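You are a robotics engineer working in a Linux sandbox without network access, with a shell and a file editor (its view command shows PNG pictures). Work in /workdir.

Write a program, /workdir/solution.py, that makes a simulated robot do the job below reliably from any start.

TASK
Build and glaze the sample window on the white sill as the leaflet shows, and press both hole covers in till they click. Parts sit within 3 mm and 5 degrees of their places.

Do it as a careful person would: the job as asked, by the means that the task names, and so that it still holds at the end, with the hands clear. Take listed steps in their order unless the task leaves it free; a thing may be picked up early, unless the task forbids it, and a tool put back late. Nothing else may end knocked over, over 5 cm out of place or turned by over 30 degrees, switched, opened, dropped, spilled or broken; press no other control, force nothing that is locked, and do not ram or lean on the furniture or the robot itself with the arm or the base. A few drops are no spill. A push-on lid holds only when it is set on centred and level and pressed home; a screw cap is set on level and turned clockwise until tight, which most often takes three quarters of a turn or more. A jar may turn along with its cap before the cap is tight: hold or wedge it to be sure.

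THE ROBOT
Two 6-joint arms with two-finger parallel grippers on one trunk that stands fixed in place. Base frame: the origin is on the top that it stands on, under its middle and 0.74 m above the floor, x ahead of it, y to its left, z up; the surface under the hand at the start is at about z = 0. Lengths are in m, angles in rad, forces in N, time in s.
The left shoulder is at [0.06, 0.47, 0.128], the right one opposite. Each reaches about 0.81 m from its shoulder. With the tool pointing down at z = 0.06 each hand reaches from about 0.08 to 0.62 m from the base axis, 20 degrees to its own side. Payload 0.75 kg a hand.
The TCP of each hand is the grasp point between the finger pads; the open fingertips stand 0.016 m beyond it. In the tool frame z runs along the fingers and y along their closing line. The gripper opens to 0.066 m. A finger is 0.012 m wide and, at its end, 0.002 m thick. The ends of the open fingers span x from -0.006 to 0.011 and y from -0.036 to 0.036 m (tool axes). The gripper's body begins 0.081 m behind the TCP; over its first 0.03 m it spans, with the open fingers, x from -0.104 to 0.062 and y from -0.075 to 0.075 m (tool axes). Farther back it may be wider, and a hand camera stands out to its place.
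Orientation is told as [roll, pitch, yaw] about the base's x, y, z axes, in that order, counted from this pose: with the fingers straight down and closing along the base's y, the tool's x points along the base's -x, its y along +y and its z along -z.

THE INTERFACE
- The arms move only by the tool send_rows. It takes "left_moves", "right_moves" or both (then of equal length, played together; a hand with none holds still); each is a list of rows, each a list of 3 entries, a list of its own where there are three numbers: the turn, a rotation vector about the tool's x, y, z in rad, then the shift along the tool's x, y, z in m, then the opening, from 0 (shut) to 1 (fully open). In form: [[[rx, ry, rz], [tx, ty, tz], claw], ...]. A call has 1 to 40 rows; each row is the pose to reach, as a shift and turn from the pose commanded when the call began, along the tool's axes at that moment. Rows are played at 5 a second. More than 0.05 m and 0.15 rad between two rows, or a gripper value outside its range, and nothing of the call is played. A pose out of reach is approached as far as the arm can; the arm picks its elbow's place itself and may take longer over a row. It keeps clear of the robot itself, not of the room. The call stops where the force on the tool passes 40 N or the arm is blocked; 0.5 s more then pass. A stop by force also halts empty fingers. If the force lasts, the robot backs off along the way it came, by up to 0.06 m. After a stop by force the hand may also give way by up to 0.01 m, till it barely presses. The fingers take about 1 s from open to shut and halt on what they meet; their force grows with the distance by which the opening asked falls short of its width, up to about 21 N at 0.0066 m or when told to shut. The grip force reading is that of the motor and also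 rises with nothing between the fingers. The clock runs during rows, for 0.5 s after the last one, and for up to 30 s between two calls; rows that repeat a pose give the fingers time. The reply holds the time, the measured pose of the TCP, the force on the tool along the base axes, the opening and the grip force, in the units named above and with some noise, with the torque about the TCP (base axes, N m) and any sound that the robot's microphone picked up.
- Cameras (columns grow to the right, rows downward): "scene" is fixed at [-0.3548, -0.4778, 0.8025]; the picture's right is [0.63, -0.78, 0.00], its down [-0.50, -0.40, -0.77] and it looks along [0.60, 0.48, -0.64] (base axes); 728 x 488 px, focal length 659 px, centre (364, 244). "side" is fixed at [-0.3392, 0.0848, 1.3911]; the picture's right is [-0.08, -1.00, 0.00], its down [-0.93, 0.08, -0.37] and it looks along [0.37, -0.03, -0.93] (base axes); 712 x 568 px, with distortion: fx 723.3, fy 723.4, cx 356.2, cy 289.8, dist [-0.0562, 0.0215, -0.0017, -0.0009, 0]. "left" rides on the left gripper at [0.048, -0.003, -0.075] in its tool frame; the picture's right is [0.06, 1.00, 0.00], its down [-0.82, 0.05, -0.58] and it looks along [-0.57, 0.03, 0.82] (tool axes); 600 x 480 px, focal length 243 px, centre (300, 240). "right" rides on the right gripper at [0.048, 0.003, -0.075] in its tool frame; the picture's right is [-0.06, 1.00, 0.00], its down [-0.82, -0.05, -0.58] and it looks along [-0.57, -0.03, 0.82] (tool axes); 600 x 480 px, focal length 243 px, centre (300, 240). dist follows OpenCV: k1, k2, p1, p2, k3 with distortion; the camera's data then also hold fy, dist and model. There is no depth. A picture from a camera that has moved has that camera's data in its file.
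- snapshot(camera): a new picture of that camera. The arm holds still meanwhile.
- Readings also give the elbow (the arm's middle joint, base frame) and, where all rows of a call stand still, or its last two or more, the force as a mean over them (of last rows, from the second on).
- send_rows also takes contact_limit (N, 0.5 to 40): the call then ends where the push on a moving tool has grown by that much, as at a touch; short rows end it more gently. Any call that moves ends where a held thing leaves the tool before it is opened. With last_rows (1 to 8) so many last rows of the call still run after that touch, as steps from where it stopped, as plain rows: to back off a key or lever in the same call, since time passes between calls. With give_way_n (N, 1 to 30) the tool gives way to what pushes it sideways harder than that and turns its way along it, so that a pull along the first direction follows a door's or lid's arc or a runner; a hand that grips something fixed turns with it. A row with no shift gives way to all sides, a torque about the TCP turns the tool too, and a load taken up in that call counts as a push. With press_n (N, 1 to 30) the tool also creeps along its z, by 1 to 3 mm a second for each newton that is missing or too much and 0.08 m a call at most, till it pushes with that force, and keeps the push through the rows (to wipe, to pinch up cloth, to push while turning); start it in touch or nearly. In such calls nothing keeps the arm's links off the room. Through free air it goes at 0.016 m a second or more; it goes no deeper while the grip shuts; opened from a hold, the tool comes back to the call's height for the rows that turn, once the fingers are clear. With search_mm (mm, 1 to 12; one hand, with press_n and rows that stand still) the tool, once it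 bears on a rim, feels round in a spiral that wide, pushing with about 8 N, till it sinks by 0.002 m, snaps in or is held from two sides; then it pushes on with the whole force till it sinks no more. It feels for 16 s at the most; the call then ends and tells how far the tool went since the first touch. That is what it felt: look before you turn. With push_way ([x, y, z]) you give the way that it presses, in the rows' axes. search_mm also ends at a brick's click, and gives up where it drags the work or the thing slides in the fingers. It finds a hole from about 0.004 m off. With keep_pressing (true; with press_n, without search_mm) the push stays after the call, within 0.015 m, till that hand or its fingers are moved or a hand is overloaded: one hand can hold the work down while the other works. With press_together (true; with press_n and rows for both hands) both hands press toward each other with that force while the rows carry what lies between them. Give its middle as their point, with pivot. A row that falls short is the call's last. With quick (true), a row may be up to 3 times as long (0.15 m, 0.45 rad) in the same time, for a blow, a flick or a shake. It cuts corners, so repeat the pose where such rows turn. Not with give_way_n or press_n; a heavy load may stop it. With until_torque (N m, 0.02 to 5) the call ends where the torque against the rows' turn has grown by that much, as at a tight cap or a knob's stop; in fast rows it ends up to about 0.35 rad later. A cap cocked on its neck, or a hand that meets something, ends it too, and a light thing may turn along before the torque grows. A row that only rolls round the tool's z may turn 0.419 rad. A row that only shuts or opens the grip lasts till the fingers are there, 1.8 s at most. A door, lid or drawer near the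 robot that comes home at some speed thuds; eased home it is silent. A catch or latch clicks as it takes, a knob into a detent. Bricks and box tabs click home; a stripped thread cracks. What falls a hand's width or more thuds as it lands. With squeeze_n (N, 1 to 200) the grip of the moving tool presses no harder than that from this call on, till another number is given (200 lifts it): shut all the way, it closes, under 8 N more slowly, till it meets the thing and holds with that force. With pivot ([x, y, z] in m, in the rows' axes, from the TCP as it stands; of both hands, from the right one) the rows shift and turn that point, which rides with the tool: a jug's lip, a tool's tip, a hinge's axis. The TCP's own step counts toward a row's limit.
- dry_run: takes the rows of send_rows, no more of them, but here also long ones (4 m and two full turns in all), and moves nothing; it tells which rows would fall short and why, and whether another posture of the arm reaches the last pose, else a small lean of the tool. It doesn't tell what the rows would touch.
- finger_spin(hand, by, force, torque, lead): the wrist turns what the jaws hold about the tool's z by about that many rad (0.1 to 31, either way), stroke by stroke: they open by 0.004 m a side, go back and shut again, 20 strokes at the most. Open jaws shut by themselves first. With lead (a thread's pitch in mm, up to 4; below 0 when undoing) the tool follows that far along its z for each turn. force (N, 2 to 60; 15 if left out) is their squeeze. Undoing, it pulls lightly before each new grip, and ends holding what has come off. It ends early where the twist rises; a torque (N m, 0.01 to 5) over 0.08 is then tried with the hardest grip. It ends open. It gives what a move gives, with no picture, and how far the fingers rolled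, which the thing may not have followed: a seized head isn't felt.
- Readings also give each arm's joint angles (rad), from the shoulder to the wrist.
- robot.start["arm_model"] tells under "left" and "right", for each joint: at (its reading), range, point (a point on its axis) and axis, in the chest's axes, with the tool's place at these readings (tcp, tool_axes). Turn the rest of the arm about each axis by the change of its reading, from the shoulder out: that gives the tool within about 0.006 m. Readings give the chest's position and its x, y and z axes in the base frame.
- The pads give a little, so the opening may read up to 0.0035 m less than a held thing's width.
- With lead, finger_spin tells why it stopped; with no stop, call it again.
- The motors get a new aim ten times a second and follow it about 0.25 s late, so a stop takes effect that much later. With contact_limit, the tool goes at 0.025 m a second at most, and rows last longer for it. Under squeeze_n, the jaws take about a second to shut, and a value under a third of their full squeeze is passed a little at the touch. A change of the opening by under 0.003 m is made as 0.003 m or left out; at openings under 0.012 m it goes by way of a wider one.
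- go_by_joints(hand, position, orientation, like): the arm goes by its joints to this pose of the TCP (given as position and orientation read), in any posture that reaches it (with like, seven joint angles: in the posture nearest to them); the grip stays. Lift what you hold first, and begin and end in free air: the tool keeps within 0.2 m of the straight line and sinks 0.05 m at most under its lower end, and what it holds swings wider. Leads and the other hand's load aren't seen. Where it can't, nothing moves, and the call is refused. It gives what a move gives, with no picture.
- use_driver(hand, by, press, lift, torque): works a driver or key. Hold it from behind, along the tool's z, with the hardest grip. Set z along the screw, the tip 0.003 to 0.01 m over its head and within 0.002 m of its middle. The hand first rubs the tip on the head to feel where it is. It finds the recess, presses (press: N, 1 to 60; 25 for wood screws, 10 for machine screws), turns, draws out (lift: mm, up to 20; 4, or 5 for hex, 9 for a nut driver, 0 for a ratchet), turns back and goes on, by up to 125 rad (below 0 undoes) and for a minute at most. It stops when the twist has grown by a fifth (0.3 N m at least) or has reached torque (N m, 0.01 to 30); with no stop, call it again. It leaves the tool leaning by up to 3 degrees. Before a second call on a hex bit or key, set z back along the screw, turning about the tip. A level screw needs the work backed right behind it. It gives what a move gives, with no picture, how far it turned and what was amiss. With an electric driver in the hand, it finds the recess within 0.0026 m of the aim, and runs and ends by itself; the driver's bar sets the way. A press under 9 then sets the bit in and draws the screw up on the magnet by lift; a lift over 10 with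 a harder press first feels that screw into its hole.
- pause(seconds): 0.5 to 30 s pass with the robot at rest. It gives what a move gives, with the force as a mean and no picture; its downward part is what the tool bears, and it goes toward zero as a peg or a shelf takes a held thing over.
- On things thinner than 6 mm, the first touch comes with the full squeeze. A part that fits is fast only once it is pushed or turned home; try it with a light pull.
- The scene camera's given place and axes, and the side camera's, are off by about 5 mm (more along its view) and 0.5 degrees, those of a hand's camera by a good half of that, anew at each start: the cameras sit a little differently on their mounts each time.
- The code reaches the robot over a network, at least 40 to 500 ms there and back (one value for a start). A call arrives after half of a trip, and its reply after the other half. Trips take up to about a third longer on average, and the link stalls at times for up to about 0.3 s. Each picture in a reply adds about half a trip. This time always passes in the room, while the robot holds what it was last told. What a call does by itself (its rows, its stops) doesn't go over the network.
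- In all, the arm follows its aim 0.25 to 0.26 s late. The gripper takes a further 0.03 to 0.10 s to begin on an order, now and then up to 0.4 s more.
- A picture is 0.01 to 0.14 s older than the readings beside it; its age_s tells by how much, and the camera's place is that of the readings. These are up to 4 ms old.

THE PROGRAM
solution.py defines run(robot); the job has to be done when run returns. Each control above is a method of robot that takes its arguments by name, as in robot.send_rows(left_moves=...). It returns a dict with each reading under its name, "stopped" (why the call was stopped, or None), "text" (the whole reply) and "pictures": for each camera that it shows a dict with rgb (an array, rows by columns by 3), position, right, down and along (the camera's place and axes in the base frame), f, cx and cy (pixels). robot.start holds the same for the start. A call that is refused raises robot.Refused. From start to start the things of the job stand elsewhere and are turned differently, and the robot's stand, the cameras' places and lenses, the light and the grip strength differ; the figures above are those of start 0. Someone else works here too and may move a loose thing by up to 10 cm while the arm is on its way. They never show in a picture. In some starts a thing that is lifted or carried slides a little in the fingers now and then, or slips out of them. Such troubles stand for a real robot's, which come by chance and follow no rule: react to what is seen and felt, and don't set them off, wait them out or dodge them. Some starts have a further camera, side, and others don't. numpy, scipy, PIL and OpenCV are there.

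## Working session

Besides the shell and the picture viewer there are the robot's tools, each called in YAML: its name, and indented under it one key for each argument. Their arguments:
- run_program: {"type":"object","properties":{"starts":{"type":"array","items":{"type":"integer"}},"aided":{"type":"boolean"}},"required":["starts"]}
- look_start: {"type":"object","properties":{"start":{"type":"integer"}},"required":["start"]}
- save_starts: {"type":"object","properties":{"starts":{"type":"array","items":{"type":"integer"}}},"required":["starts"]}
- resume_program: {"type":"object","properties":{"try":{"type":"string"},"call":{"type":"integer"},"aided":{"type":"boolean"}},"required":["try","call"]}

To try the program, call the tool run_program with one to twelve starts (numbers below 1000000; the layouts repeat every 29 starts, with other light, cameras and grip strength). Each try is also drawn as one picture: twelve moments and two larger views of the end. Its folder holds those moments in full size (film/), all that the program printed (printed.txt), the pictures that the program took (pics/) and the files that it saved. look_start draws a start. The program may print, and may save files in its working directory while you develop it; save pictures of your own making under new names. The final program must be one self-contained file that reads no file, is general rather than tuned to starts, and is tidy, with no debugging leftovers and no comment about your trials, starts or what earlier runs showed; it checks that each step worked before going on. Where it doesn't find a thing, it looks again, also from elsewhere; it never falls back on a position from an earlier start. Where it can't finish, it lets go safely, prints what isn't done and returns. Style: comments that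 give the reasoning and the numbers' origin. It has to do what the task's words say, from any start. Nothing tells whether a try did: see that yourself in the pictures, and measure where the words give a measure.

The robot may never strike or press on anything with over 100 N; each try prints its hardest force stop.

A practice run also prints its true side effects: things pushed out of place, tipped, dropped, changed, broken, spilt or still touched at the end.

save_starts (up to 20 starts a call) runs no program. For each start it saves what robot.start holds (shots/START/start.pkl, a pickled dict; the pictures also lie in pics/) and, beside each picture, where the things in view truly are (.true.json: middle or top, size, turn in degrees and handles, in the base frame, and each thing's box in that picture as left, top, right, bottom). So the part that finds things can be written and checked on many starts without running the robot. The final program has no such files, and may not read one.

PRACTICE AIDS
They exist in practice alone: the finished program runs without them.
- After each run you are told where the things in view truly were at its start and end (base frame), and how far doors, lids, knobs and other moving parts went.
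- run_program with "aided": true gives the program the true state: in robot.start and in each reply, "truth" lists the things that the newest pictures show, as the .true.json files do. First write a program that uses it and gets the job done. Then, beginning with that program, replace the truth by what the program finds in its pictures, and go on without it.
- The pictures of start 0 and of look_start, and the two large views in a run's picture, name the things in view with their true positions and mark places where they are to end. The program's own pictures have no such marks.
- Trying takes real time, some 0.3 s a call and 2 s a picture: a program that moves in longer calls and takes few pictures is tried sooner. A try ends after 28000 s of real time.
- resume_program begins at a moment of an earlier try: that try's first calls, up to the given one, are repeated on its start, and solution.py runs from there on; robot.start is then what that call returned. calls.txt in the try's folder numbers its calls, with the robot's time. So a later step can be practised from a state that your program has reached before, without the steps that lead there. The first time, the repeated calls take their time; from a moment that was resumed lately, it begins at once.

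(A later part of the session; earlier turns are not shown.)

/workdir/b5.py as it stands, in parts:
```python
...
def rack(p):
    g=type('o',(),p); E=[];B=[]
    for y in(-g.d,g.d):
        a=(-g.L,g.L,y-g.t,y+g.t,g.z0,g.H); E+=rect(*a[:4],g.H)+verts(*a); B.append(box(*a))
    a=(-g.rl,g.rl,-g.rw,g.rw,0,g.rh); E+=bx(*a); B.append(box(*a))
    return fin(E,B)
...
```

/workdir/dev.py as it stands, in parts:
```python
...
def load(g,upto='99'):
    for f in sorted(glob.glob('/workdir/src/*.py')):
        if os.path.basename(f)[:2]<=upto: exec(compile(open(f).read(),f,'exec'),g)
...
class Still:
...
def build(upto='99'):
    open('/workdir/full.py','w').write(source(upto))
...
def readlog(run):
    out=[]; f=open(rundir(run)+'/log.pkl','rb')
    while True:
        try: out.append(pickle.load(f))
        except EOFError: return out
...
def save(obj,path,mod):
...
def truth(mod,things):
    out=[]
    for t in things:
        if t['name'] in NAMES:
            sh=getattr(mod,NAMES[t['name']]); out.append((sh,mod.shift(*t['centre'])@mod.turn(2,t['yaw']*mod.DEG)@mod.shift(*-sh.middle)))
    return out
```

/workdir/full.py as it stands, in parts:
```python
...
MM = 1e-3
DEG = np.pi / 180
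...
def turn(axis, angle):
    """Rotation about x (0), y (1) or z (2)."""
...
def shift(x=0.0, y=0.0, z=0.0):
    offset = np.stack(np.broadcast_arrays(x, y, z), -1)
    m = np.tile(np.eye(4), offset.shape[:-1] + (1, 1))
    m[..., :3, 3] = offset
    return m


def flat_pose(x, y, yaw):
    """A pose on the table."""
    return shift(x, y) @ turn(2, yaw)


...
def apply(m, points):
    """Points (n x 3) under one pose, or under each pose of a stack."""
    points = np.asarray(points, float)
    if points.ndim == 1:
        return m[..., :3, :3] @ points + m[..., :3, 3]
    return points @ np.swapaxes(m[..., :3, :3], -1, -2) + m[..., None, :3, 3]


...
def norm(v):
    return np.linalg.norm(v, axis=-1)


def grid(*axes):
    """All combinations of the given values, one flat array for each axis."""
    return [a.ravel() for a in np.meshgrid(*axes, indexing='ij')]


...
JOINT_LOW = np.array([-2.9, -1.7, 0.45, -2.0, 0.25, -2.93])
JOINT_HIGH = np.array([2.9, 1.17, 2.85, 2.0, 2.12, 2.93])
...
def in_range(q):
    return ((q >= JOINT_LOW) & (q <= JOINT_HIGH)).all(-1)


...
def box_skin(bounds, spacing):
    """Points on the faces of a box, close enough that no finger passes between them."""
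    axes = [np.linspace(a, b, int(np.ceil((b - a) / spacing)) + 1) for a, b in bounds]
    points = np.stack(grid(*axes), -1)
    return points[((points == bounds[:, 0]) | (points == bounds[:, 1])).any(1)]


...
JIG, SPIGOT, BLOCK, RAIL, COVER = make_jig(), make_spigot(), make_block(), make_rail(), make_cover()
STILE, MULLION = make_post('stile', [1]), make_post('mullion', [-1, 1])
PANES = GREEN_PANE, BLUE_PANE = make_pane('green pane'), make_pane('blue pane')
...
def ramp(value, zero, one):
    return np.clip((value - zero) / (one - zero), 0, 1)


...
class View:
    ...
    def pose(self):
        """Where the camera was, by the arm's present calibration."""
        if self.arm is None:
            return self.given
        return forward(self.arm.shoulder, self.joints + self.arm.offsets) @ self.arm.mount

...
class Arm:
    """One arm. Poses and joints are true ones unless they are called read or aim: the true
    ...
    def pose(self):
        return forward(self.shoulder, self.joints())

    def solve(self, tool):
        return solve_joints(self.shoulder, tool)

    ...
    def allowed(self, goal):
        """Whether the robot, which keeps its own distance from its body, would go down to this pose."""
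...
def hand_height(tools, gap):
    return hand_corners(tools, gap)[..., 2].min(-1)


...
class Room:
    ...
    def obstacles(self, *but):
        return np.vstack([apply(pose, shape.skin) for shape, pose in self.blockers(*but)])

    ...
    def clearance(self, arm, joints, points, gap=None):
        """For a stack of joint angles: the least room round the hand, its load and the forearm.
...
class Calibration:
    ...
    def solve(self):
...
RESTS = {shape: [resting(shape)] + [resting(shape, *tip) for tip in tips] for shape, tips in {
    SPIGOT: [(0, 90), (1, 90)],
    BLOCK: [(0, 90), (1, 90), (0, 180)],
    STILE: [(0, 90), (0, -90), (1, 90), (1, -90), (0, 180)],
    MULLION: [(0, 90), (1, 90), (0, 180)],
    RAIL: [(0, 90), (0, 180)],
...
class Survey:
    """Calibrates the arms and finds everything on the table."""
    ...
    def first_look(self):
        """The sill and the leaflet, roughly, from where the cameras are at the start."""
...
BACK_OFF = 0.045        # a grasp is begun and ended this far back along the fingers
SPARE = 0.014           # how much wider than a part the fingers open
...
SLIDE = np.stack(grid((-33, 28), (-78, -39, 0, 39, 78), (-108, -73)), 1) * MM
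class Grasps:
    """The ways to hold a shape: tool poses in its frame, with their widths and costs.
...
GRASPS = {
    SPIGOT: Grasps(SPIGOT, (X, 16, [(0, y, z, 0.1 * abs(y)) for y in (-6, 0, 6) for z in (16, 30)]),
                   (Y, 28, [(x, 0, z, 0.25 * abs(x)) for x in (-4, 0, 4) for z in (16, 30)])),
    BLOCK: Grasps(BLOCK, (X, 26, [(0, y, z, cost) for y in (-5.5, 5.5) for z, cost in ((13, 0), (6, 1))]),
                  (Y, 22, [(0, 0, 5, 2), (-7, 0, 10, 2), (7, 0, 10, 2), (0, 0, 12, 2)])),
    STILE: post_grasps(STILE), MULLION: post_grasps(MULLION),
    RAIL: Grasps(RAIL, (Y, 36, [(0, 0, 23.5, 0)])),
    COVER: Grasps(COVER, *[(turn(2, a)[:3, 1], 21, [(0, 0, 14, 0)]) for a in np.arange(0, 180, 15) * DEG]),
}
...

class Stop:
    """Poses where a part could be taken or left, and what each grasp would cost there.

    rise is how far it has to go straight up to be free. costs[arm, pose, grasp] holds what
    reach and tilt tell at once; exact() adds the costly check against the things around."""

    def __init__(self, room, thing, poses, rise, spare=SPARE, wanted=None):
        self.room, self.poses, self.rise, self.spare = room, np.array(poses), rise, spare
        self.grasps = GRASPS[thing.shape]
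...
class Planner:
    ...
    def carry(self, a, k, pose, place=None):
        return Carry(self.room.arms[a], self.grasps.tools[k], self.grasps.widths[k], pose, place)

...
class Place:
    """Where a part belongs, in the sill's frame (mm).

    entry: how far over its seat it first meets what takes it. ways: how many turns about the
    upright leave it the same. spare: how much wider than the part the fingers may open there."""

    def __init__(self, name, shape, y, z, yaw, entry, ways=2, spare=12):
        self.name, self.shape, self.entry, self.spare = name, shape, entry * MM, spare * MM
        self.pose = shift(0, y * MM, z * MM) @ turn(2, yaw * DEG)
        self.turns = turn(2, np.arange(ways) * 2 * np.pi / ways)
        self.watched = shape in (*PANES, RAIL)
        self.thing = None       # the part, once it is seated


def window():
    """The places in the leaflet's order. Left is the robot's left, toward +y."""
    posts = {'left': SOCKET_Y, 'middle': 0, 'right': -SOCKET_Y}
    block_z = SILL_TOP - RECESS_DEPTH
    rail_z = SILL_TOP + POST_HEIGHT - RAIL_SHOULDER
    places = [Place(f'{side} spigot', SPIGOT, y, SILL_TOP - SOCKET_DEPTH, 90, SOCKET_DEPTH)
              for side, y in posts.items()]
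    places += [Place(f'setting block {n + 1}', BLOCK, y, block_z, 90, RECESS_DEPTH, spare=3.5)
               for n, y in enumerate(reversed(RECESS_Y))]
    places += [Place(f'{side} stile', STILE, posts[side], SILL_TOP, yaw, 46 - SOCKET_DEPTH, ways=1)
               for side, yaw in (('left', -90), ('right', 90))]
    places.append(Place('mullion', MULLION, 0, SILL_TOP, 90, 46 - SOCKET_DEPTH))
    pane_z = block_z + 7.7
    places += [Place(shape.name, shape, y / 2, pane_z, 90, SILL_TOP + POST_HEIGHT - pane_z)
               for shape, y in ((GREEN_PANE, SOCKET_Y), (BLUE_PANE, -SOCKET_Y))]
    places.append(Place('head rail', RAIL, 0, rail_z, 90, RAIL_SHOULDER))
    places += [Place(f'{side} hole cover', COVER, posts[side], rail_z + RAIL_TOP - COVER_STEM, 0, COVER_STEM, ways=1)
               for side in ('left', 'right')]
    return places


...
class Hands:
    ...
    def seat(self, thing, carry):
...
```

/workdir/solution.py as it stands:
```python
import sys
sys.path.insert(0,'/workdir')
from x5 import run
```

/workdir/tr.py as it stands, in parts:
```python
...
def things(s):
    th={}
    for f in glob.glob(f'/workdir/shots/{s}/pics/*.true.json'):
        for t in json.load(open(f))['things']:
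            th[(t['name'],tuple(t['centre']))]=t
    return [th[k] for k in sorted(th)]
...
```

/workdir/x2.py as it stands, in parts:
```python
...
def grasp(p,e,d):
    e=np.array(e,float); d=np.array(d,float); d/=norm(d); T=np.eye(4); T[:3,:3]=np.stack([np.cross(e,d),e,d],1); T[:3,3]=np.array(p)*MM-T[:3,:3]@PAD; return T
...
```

```bash
cd /workdir; cat p1.py; python - <<'E'
import dev,glob
seen=set()
for r in range(9,23):
    try: L=dev.readlog(r)
    except Exception as e: continue
    for i,(n,k,x) in enumerate(L):
        if x.get('stopped') or x.get('heard'):
            key=(str(x.get('stopped'))[:40],str(x.get('heard')))
            if key not in seen or 'left' in str(x.get('stopped')): seen.add(key); print(r,i,n,x.get('stopped'),'|',x.get('heard'),x.get('left_finger_gap'),x.get('right_finger_gap'))
E
```

```text
# planner on all layouts with true poses
import dev,full,tr,time,sys
from full import *
def world(k):
    room=Room(dev.Still(tr.start(k))); s=Survey(room); s.first_look()
    for t in tr.things(k):
        if t['name']=='leaflet': s.leaflet.pose=shift(*t['centre'][:2])@turn(2,(t['yaw']+90)*DEG)@shift(-.0965)
    for sh,p in dev.truth(full,tr.things(k)): room.things.append(Thing(sh,p))
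    g=[t for t in room.things if t.shape is GREEN_PANE]
    if g: room.things.append(Thing(RACK,flat_pose(g[0].pose[0,3]+.03,g[0].pose[1,3],0),True))
    return room,s
if __name__=='__main__':
  print({k.name:len(v.tools) for k,v in GRASPS.items()})
  for k in map(int,sys.argv[1:]):
    room,s=world(k); t0=time.time(); out=[]
    for pl in window():
        c=[t for t in room.things if t.shape is pl.shape and not t.fixed]
        if not c: out.append('missing'); continue
        t=max(c,key=lambda t:t.pose[1,3]); seat=s.jig.pose@pl.pose; o=''
        for n in range(3):
            try: cy=Planner(room,t,pl,seat).choose()
            except Trouble as e: o+='FAIL'; break
            o+='%s%d'%(cy.arm.side[0].upper(),np.sign(cy.grasp[2,0])*np.arccos(-(cy.pose@cy.grasp)[2,2].clip(-1,1))/DEG+.01); t.pose=cy.pose
            if cy.place: break
            o+='>'
        t.pose=seat; t.fixed=True; out.append(o)
    print(k,'%.0fs'%(time.time()-t0),' '.join(out),flush=True)
10 48 send_rows stopped in row 9 (left hand): the held thing left the tool; the commanded pose is now the measured one | thud 0.0 0.0659
18 122 send_rows stopped in row 4 (right hand): the arm was blocked (upper arm on something outside); the commanded pose is now the measured one | None 0.0253 0.0502
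18 123 send_rows stopped in row 6 (right hand): the arm was blocked (upper arm on something outside); the commanded pose is now the measured one | None 0.0253 0.0502
18 134 send_rows stopped in row 9 (right hand): the arm was blocked (upper arm on something outside); the commanded pose is now the measured one | None 0.0253 0.0355
18 135 send_rows stopped in row 5 (right hand): the arm was blocked (upper arm on something outside); the commanded pose is now the measured one | thud 0.0253 0.0506
22 51 send_rows None | snap 0.0 0.0346
```

```bash
cd /workdir; python - <<'E'
p='src/80_plan.py'; s=open(p).read()
s=s.replace("""    COVER: Grasps(COVER, *[(turn(2, a)[:3, 1], 21, [(0, 0, 14, 0)]) for a in np.arange(0, 180, 15) * DEG]),""",
"""    COVER: Grasps(COVER, (X, 21, [(0, 0, 14, 0), (0, 0, 12, 0.5)]), (X, 12.2, [(0, 0, 3, 3)])),""")
s=s.replace("""    RAIL: Grasps(RAIL, (Y, 36, [(0, 0, 23.5, 0)])),""","""    RAIL: Grasps(RAIL, (Y, 36, [(0, 0, 23.5, 0)]), (Z, 37, [(0, 0, 18.5, 3)])),""")
a=s.index("class Stop:")
s=s[:a]+'''def symmetries(shape):
    """The turns that leave a part the same, as far as they give the hand new ways to take it."""
    angles = {STILE: [0], COVER: range(0, 180, 15)}.get(shape, [0, 180])
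    turns = turn(2, np.array(angles) * DEG)
    if shape is SPIGOT:
        turns = np.vstack([turns, shift(z=shape.high[2]) @ turn(0, np.pi) @ turns])
    return turns


class Stop:
    """Poses where a part could be taken or left, and what each grasp would cost there.

    rise is how far it has to go straight up to be free. costs[arm, pose, grasp] holds what
    reach and tilt tell at once; exact() adds the costly check against the things around."""

    def __init__(self, room, thing, poses, rise, spare=SPARE, wanted=None):
        self.room, self.poses, self.rise, self.spare = room, np.array(poses), rise, spare
        self.grasps = GRASPS[thing.shape]
        self.points = room.obstacles(thing)
        self.known = {}
        self.costs = np.full((2, len(self.poses), len(self.grasps.tools)), np.inf, np.float32)
        upright = self.poses[:, 2, :3] @ -self.grasps.tools[:, :3, 2].T
        for a, arm in enumerate(room.arms):
            i, k = np.nonzero((upright > np.cos(70 * DEG)) & (True if wanted is None else wanted[a]))
            tools = self.poses[i] @ self.grasps.tools[k]
            joints = arm.solve(self.way(tools))
            ok = in_range(joints).all(0)
            ok[ok] = hand_height(tools[ok], 0.03) > 1.5 * MM
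            # The robot keeps the fingers' slide about 0.1 m off the arm's own upright axis.
            from_foot = norm(apply(tools, SLIDE)[..., :2] - arm.shoulder[:2]).min(-1)
            ok &= from_foot > 0.085
            # A nearly straight elbow and a joint near its stop both follow small steps poorly.
            tilt = np.arccos(np.minimum(upright[i, k], 1))
            cost = (tilt ** 2 + 3 * tilt ** 4 + 2 * np.maximum(0.85 - joints[..., 2].min(0), 0)
                    + 2 * np.maximum(0.25 - np.minimum(joints - JOINT_LOW, JOINT_HIGH - joints).min((0, 2)), 0)
                    + ramp(from_foot, 0.115, 0.085))
            self.costs[a, i[ok], k[ok]] = cost[ok]
        self.rough = self.costs.min(1)

    def way(self, tools):
        return np.array([tools, tools @ shift(z=-BACK_OFF), shift(z=self.rise) @ tools])

    def exact(self, a, i, k):
        if (a, i, k) not in self.known:
            arm, ends = self.room.arms[a], self.way(self.poses[i] @ self.grasps.tools[k])
            tools = np.vstack([ends, (ends[0] + ends[1:]) / 2])
            room = self.room.clearance(arm, arm.solve(tools), self.points, self.grasps.widths[k] + self.spare)
            crowding = ramp(room, 0.02, 0).sum() * 0.3
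            free = room.min() > -0.5 * MM
            inward = arm.shoulder[:2] - ends[0, :2, 3]
            if free and norm(inward) < 0.21:
                # Near its own foot the robot has a say. The aim leads the hand by some millimetres.
                free = arm.allowed(shift(*(inward / norm(inward) * 3 * MM), -3 * MM) @ ends[0])
            self.known[a, i, k] = self.costs[a, i, k] + crowding if free else np.inf
        return self.known[a, i, k]

    def best(self, a, k):
        """The pose that suits this arm and grasp best, and its exact cost."""
        index, cost = cheapest(self.costs[a, :, k], lambda i: self.exact(a, i, k), 12)
        return index and self.poses[index[0]], cost

    def usable(self, count, also=0.0):
        """For each arm and grasp, the exact cost at its best pose; only the count cheapest
        of each arm are worked out, and the others read infinite."""
        out = np.full(self.rough.shape, np.inf)
        for a, rough in enumerate(self.rough + self.grasps.costs + also):
            for k in np.argsort(rough)[:min(np.isfinite(rough).sum(), 12 * count)]:
                out[a, k] = self.best(a, k)[1] + self.grasps.costs[k]
                if np.isfinite(out[a]).sum() >= count:
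                    break
        return out


def cheapest(rough, exact, patience):
    """The index with the least exact cost, trying them by their rough cost, which is never more."""
    best, least = None, np.inf
    for flat in np.argsort(rough, axis=None)[:patience]:
        index = np.unravel_index(flat, rough.shape)
        if rough[index] >= least:
            break
        cost = exact(*index)
        if cost < least:
            best, least = index, cost
    return best, least


class Carry:
    """One arm takes the part, seen as standing at start, with grasp and leaves it at pose.
    place is set if that is its seat."""

    def __init__(self, start, a, k, pose, cost, place=None):
        self.arm, self.grasp, self.width = start.room.arms[a], start.grasps.tools[k], start.grasps.widths[k]
        self.start, self.rise = start.best(a, k)[0], start.rise
        self.pose, self.cost, self.place = pose, cost, place


class Planner:
    """The next carry that brings a part nearer to its place."""

    def __init__(self, room, thing, place, seat):
        self.room, self.thing, self.place = room, thing, place
        self.grasps = GRASPS[thing.shape]
        rise = 0.035 if thing.shape in PANES else 0.015
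        if norm(apply(thing.pose, thing.shape.middle) - apply(seat, thing.shape.middle)) < 0.03:
            rise = place.entry + 0.01       # it already sits in its place, but badly
        self.start = Stop(room, thing, thing.pose @ symmetries(thing.shape), rise)
        seats = seat @ symmetries(COVER) if thing.shape is COVER else [seat]
        self.goal = Stop(room, thing, seats, place.entry + 0.01, place.spare)

    def direct(self):
        start, goal, own = self.start, self.goal, self.grasps.costs
        best, cost = cheapest(start.rough + goal.rough + own,
                              lambda a, k: start.best(a, k)[1] + goal.best(a, k)[1] + own[k], 250)
        return best and Carry(start, *best, goal.best(*best)[0], cost, self.place)

    def free_poses(self, rest):
        """Poses on the table with room all round, where both arms can get, and how crowded they are."""
        spots = np.stack(grid(np.arange(0.09, 0.5, 0.03), np.arange(-0.36, 0.361, 0.03), np.arange(0, 360, 30) * DEG))
        poses = flat_pose(*spots) @ rest
        outline = apply(poses, box_skin(np.stack([self.thing.shape.low, self.thing.shape.high], 1), 0.05))
        points = self.start.points[self.start.points[:, 2] < 0.2, :2]
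        room = cKDTree(points).query(outline[..., :2])[0].min(1)
        keep = room > 0.02
        return poses[keep], ramp(room[keep], 0.07, 0.02) * 1.5

    def by_the_table(self, rest, onward=True):
        """Set the part down on that rest; if onward, where the same or the other hand can then
        take it as its place needs."""
        poses, crowded = self.free_poses(rest)
        tilts = np.arccos(np.clip(rest[2, :3] @ -self.grasps.tools[:, :3, 2].T, -1, 1))
        legs = [stop.usable(count, 3 * tilts ** 4) for stop, count in ((self.start, 14), (self.goal, 8))[:1 + onward]]
        table = Stop(self.room, self.thing, poses, 0.015, wanted=np.isfinite(legs).any(0))
        rough = [table.costs + leg[:, None] for leg in legs]

        def leg(n, i):
            return cheapest(rough[n][:, i], lambda a, k: table.exact(a, i, k) + legs[n][a, k], 6)

        best, cost = cheapest(sum(costs.min((0, 2), initial=np.inf) for costs in rough) + crowded,
                              lambda i: sum(leg(n, i)[1] for n in range(len(legs))) + crowded[i], 80)
        # Each further carry takes time and may drop the part.
        return best and Carry(self.start, *leg(0, best[0])[0], poses[best[0]], cost + (1.5 if onward else 10))

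    def choose(self):
        """None if there is no way."""
        shape, carries = self.thing.shape, [self.direct()]
        if shape not in PANES:      # a pane would not stay standing on the table
            if not carries[0] or carries[0].cost > 4:
                carries.append(self.by_the_table(RESTS[shape][0]))
            for rest in RESTS[shape]:
                if not any(carries) and rest[2, 2] > self.start.poses[:, 2, 2].max() + 0.3:
                    carries.append(self.by_the_table(rest, onward=False))
        return min(filter(None, carries), key=lambda carry: carry.cost, default=None)
'''
s=s.replace("return index and self.poses[index[0]], cost","return (self.poses[index[0]] if index else None), cost")
open(p,'w').write(s)
p='src/85_places.py'; s=open(p).read()
s=s.replace('''    entry: how far over its seat it first meets what takes it. ways: how many turns about the
    upright leave it the same. spare: how much wider than the part the fingers may open there."""''','''    entry: how far over its seat it first meets what takes it. spare: how much wider than the
    part the fingers may open there."""''').replace("entry, ways=2, spare=12","entry, spare=12").replace(", ways=1","")
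s=s.replace("        self.turns = turn(2, np.arange(ways) * 2 * np.pi / ways)\n","")
open(p,'w').write(s)
E
cat > p1.py <<'E'
# planner on all layouts with true poses
import dev; dev.build()
import full,tr,time,sys,os,pickle
from full import *
Arm.allowed=lambda s,g: norm(apply(g,SLIDE)[...,:2]-s.shoulder[:2]).min()>.1
def world(k):
    room=Room(dev.Still(tr.start(k))); s=Survey(room); f=f'v/jig{k}.npy'
    if not os.path.exists(f): s.first_look(); np.save(f,s.jig.pose)
    s.jig.pose=np.load(f)
    for t in tr.things(k):
        if t['name']=='leaflet': s.leaflet.pose=shift(*t['centre'][:2])@turn(2,(t['yaw']+90)*DEG)@shift(-.0965)
    for sh,p in dev.truth(full,tr.things(k)): next(t for t in s.parts if t.shape is sh and t.pose is None).pose=p
    g=[t for t in s.parts if t.shape is GREEN_PANE and t.pose is not None]
    if g: s.rack.pose=flat_pose(g[0].pose[0,3]+.03,g[0].pose[1,3],0)
    return room,s
def desc(cy): return '%s%d'%(cy.arm.side[0].upper(),np.sign(cy.grasp[2,0])*np.arccos(-(cy.pose@cy.grasp)[2,2].clip(-1,1))/DEG+.01)
if __name__=='__main__':
  for k in map(int,sys.argv[1:]):
    room,s=world(k); t0=time.time(); out=[]
    for pl in window():
        c=[t for t in s.parts if t.shape is pl.shape and not t.fixed and t.pose is not None]
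        if not c: out.append('missing'); continue
        t=max(c,key=lambda t:t.pose[1,3]); seat=s.jig.pose@pl.pose; o=''
        for n in range(3):
            cy=Planner(room,t,pl,seat).choose()
            if cy is None: o+='FAIL(%.0f,%.0f)'%tuple(t.pose[:2,3]*1e3); break
            o+=desc(cy); t.pose=cy.pose
            if cy.place: break
            o+='>'
        t.pose=seat; t.fixed=True; out.append(o)
    print(k,'%.0fs'%(time.time()-t0),' '.join(out),flush=True)
E
export OMP_NUM_THREADS=1 OPENBLAS_NUM_THREADS=1; timeout 550 python p1.py $(seq 0 2 28) > v/pa.txt 2>&1 & sleep 2; timeout 550 python p1.py $(seq 1 2 27) > v/pb.txt 2>&1; wait; sort -n v/pa.txt v/pb.txt
```

```text
0 10s L15 L-7 R0 L0 L7 L0 L-14 R-14>L0 R15 R15 L0 L-14 L0 R0>L0 R0
1 13s R-7>L-14 R-7 R0 L0 L0 L-7 R0 L22 R0 L0 L0 L-29 L7 L15 R-7
2 7s R22 R7 R7 L7 L0 L22 L15>R7 R30 R0 R0 L0 L-29 R0 L-7 R0
3 7s L-37 R-14 R0 L7 L7 L0 L15 R0>L-14 R7 R-22 L0 L-14 L0 R0>L0 R0
4 6s L37 R-7 R0 L-29 L0 L7 L0>R-7 L0 R0 L0 L0 L-29 L7 L-29 R0
5 10s L-29 R7 R0 L7 L-14 L-29 R-7 R0>L-14 R0 R15 L0 L-37 R-7 R0>L0 R0
6 10s R7>L0 R-7 R0 L15 L0 L-14 L-7>R-7 R15>L0 R0 R-14 L0 L-29 R22 L22 R-7
7 8s L-14 R-7 R7 L15 L15 L15 L0>R0 R7>L0 R0 R-14 L0 L-29 L7 L-29 R0
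8 7s L7 R-7 R0 L7 L-7 L-14 R0 R-14>L0 R0 R7 L0 L-29 L-14 R0>L0 R0
9 11s L0 R7 R22 L15 L7>L7 L7 R7 L7 R0 L0 L0 L15 L0 L-22 R0
10 6s L15 R0 R0 L0 L0 R-14 R0 R15>L0 R0 R7 L0 L-37 R15 L0 R7
11 8s R22 R-7 R0 L-14 L7 L-14>R-7 R-29 R30 R0 R0 L-14 FAIL(431,265) R15 L-22 R15
12 8s R-22 R0 R7 L0 L15 L22>R0 R-22 R22>L0 R0 R0 L15 FAIL(431,265) R-7 R30 R0
13 9s R-7>L0 R-7 R0 L-29 L0 L-14 R-29 R-14>L0 R0 R-14 L0 L-29 L-7 L30 R7
14 9s L-29 R-7 R0 L0 L0 L-14 R-14 R0>L-7 R0 R15 L0 L-29 L-7 L22 R0
15 17s R-7>L0 R-7 R15 L0 L0 L15 R0 L0 R0 R-14 L0 L-29 L-7 R22>L0 R0
16 7s L0 R15 R15 L15 L15 L7 L15 R-7>L-14 R0 R22 L0 L-22 L0 R0>L0 R0
17 15s R0>L0 R-14 R0 L-7>L0 L-14 L7 L15>L-14 L-22 R0 R15 L0 L15 L0 L-7 R0
18 10s R15>L0 R-14 R15 L-7 L15 L7 L15 L37 R0 R15 L0 L-14 L0 R0>L0 R0
19 13s L-29 R-14 R0 L7 L7 L22 R-7 L30 R0 R22 L0 L15 L0 R7>L0 R0
20 6s L0 R-7 R0 L0 L0 L15 R15 R0>L0 R15 R15 L0 L-29 R15 L0 R0
21 9s R0>L0 R0 R7 L7>L0 L0 L15 R-7 R0>L0 R0 R7 L0 L-29 L7 R0>L0 R7
22 9s R-7>R-29 R7 R0 L15 L0 R7 R-7 R30 R0 R0 L0 L-29 R0 R-37 R7
23 8s L-14 R-7 R7 L15 L15 L7 L0>R-7 R-14>L0 R0 R15 L0 L-29 L-7 R0>L0 R7
24 9s L15 R-14 R7 L7 L0 L-7 L-7 R-14>L0 R0 L0 L0 L-14 L0 L7 R0
25 6s L-29 R15 R0 L7 L0 L-29 R-14 R0>L-14 R0 R7 L7 L-37 R7 R0>L0 R0
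26 7s L-14 R-7 R0 L0 L0 L-14 R15 L-14 R0 L7 L0 L-29 L7 R15>L0 R-7
27 10s R0>L-14 R-7 R0 L-7 L-7 L0 L-7 L-7 R0 R-14 L0 L-7 L0 L-29 R0
28 9s L0 R-14 R0 L0>L0 L0 L-14 L15 L37 R0 R15 L0 L15 L0 L-37 R15
```

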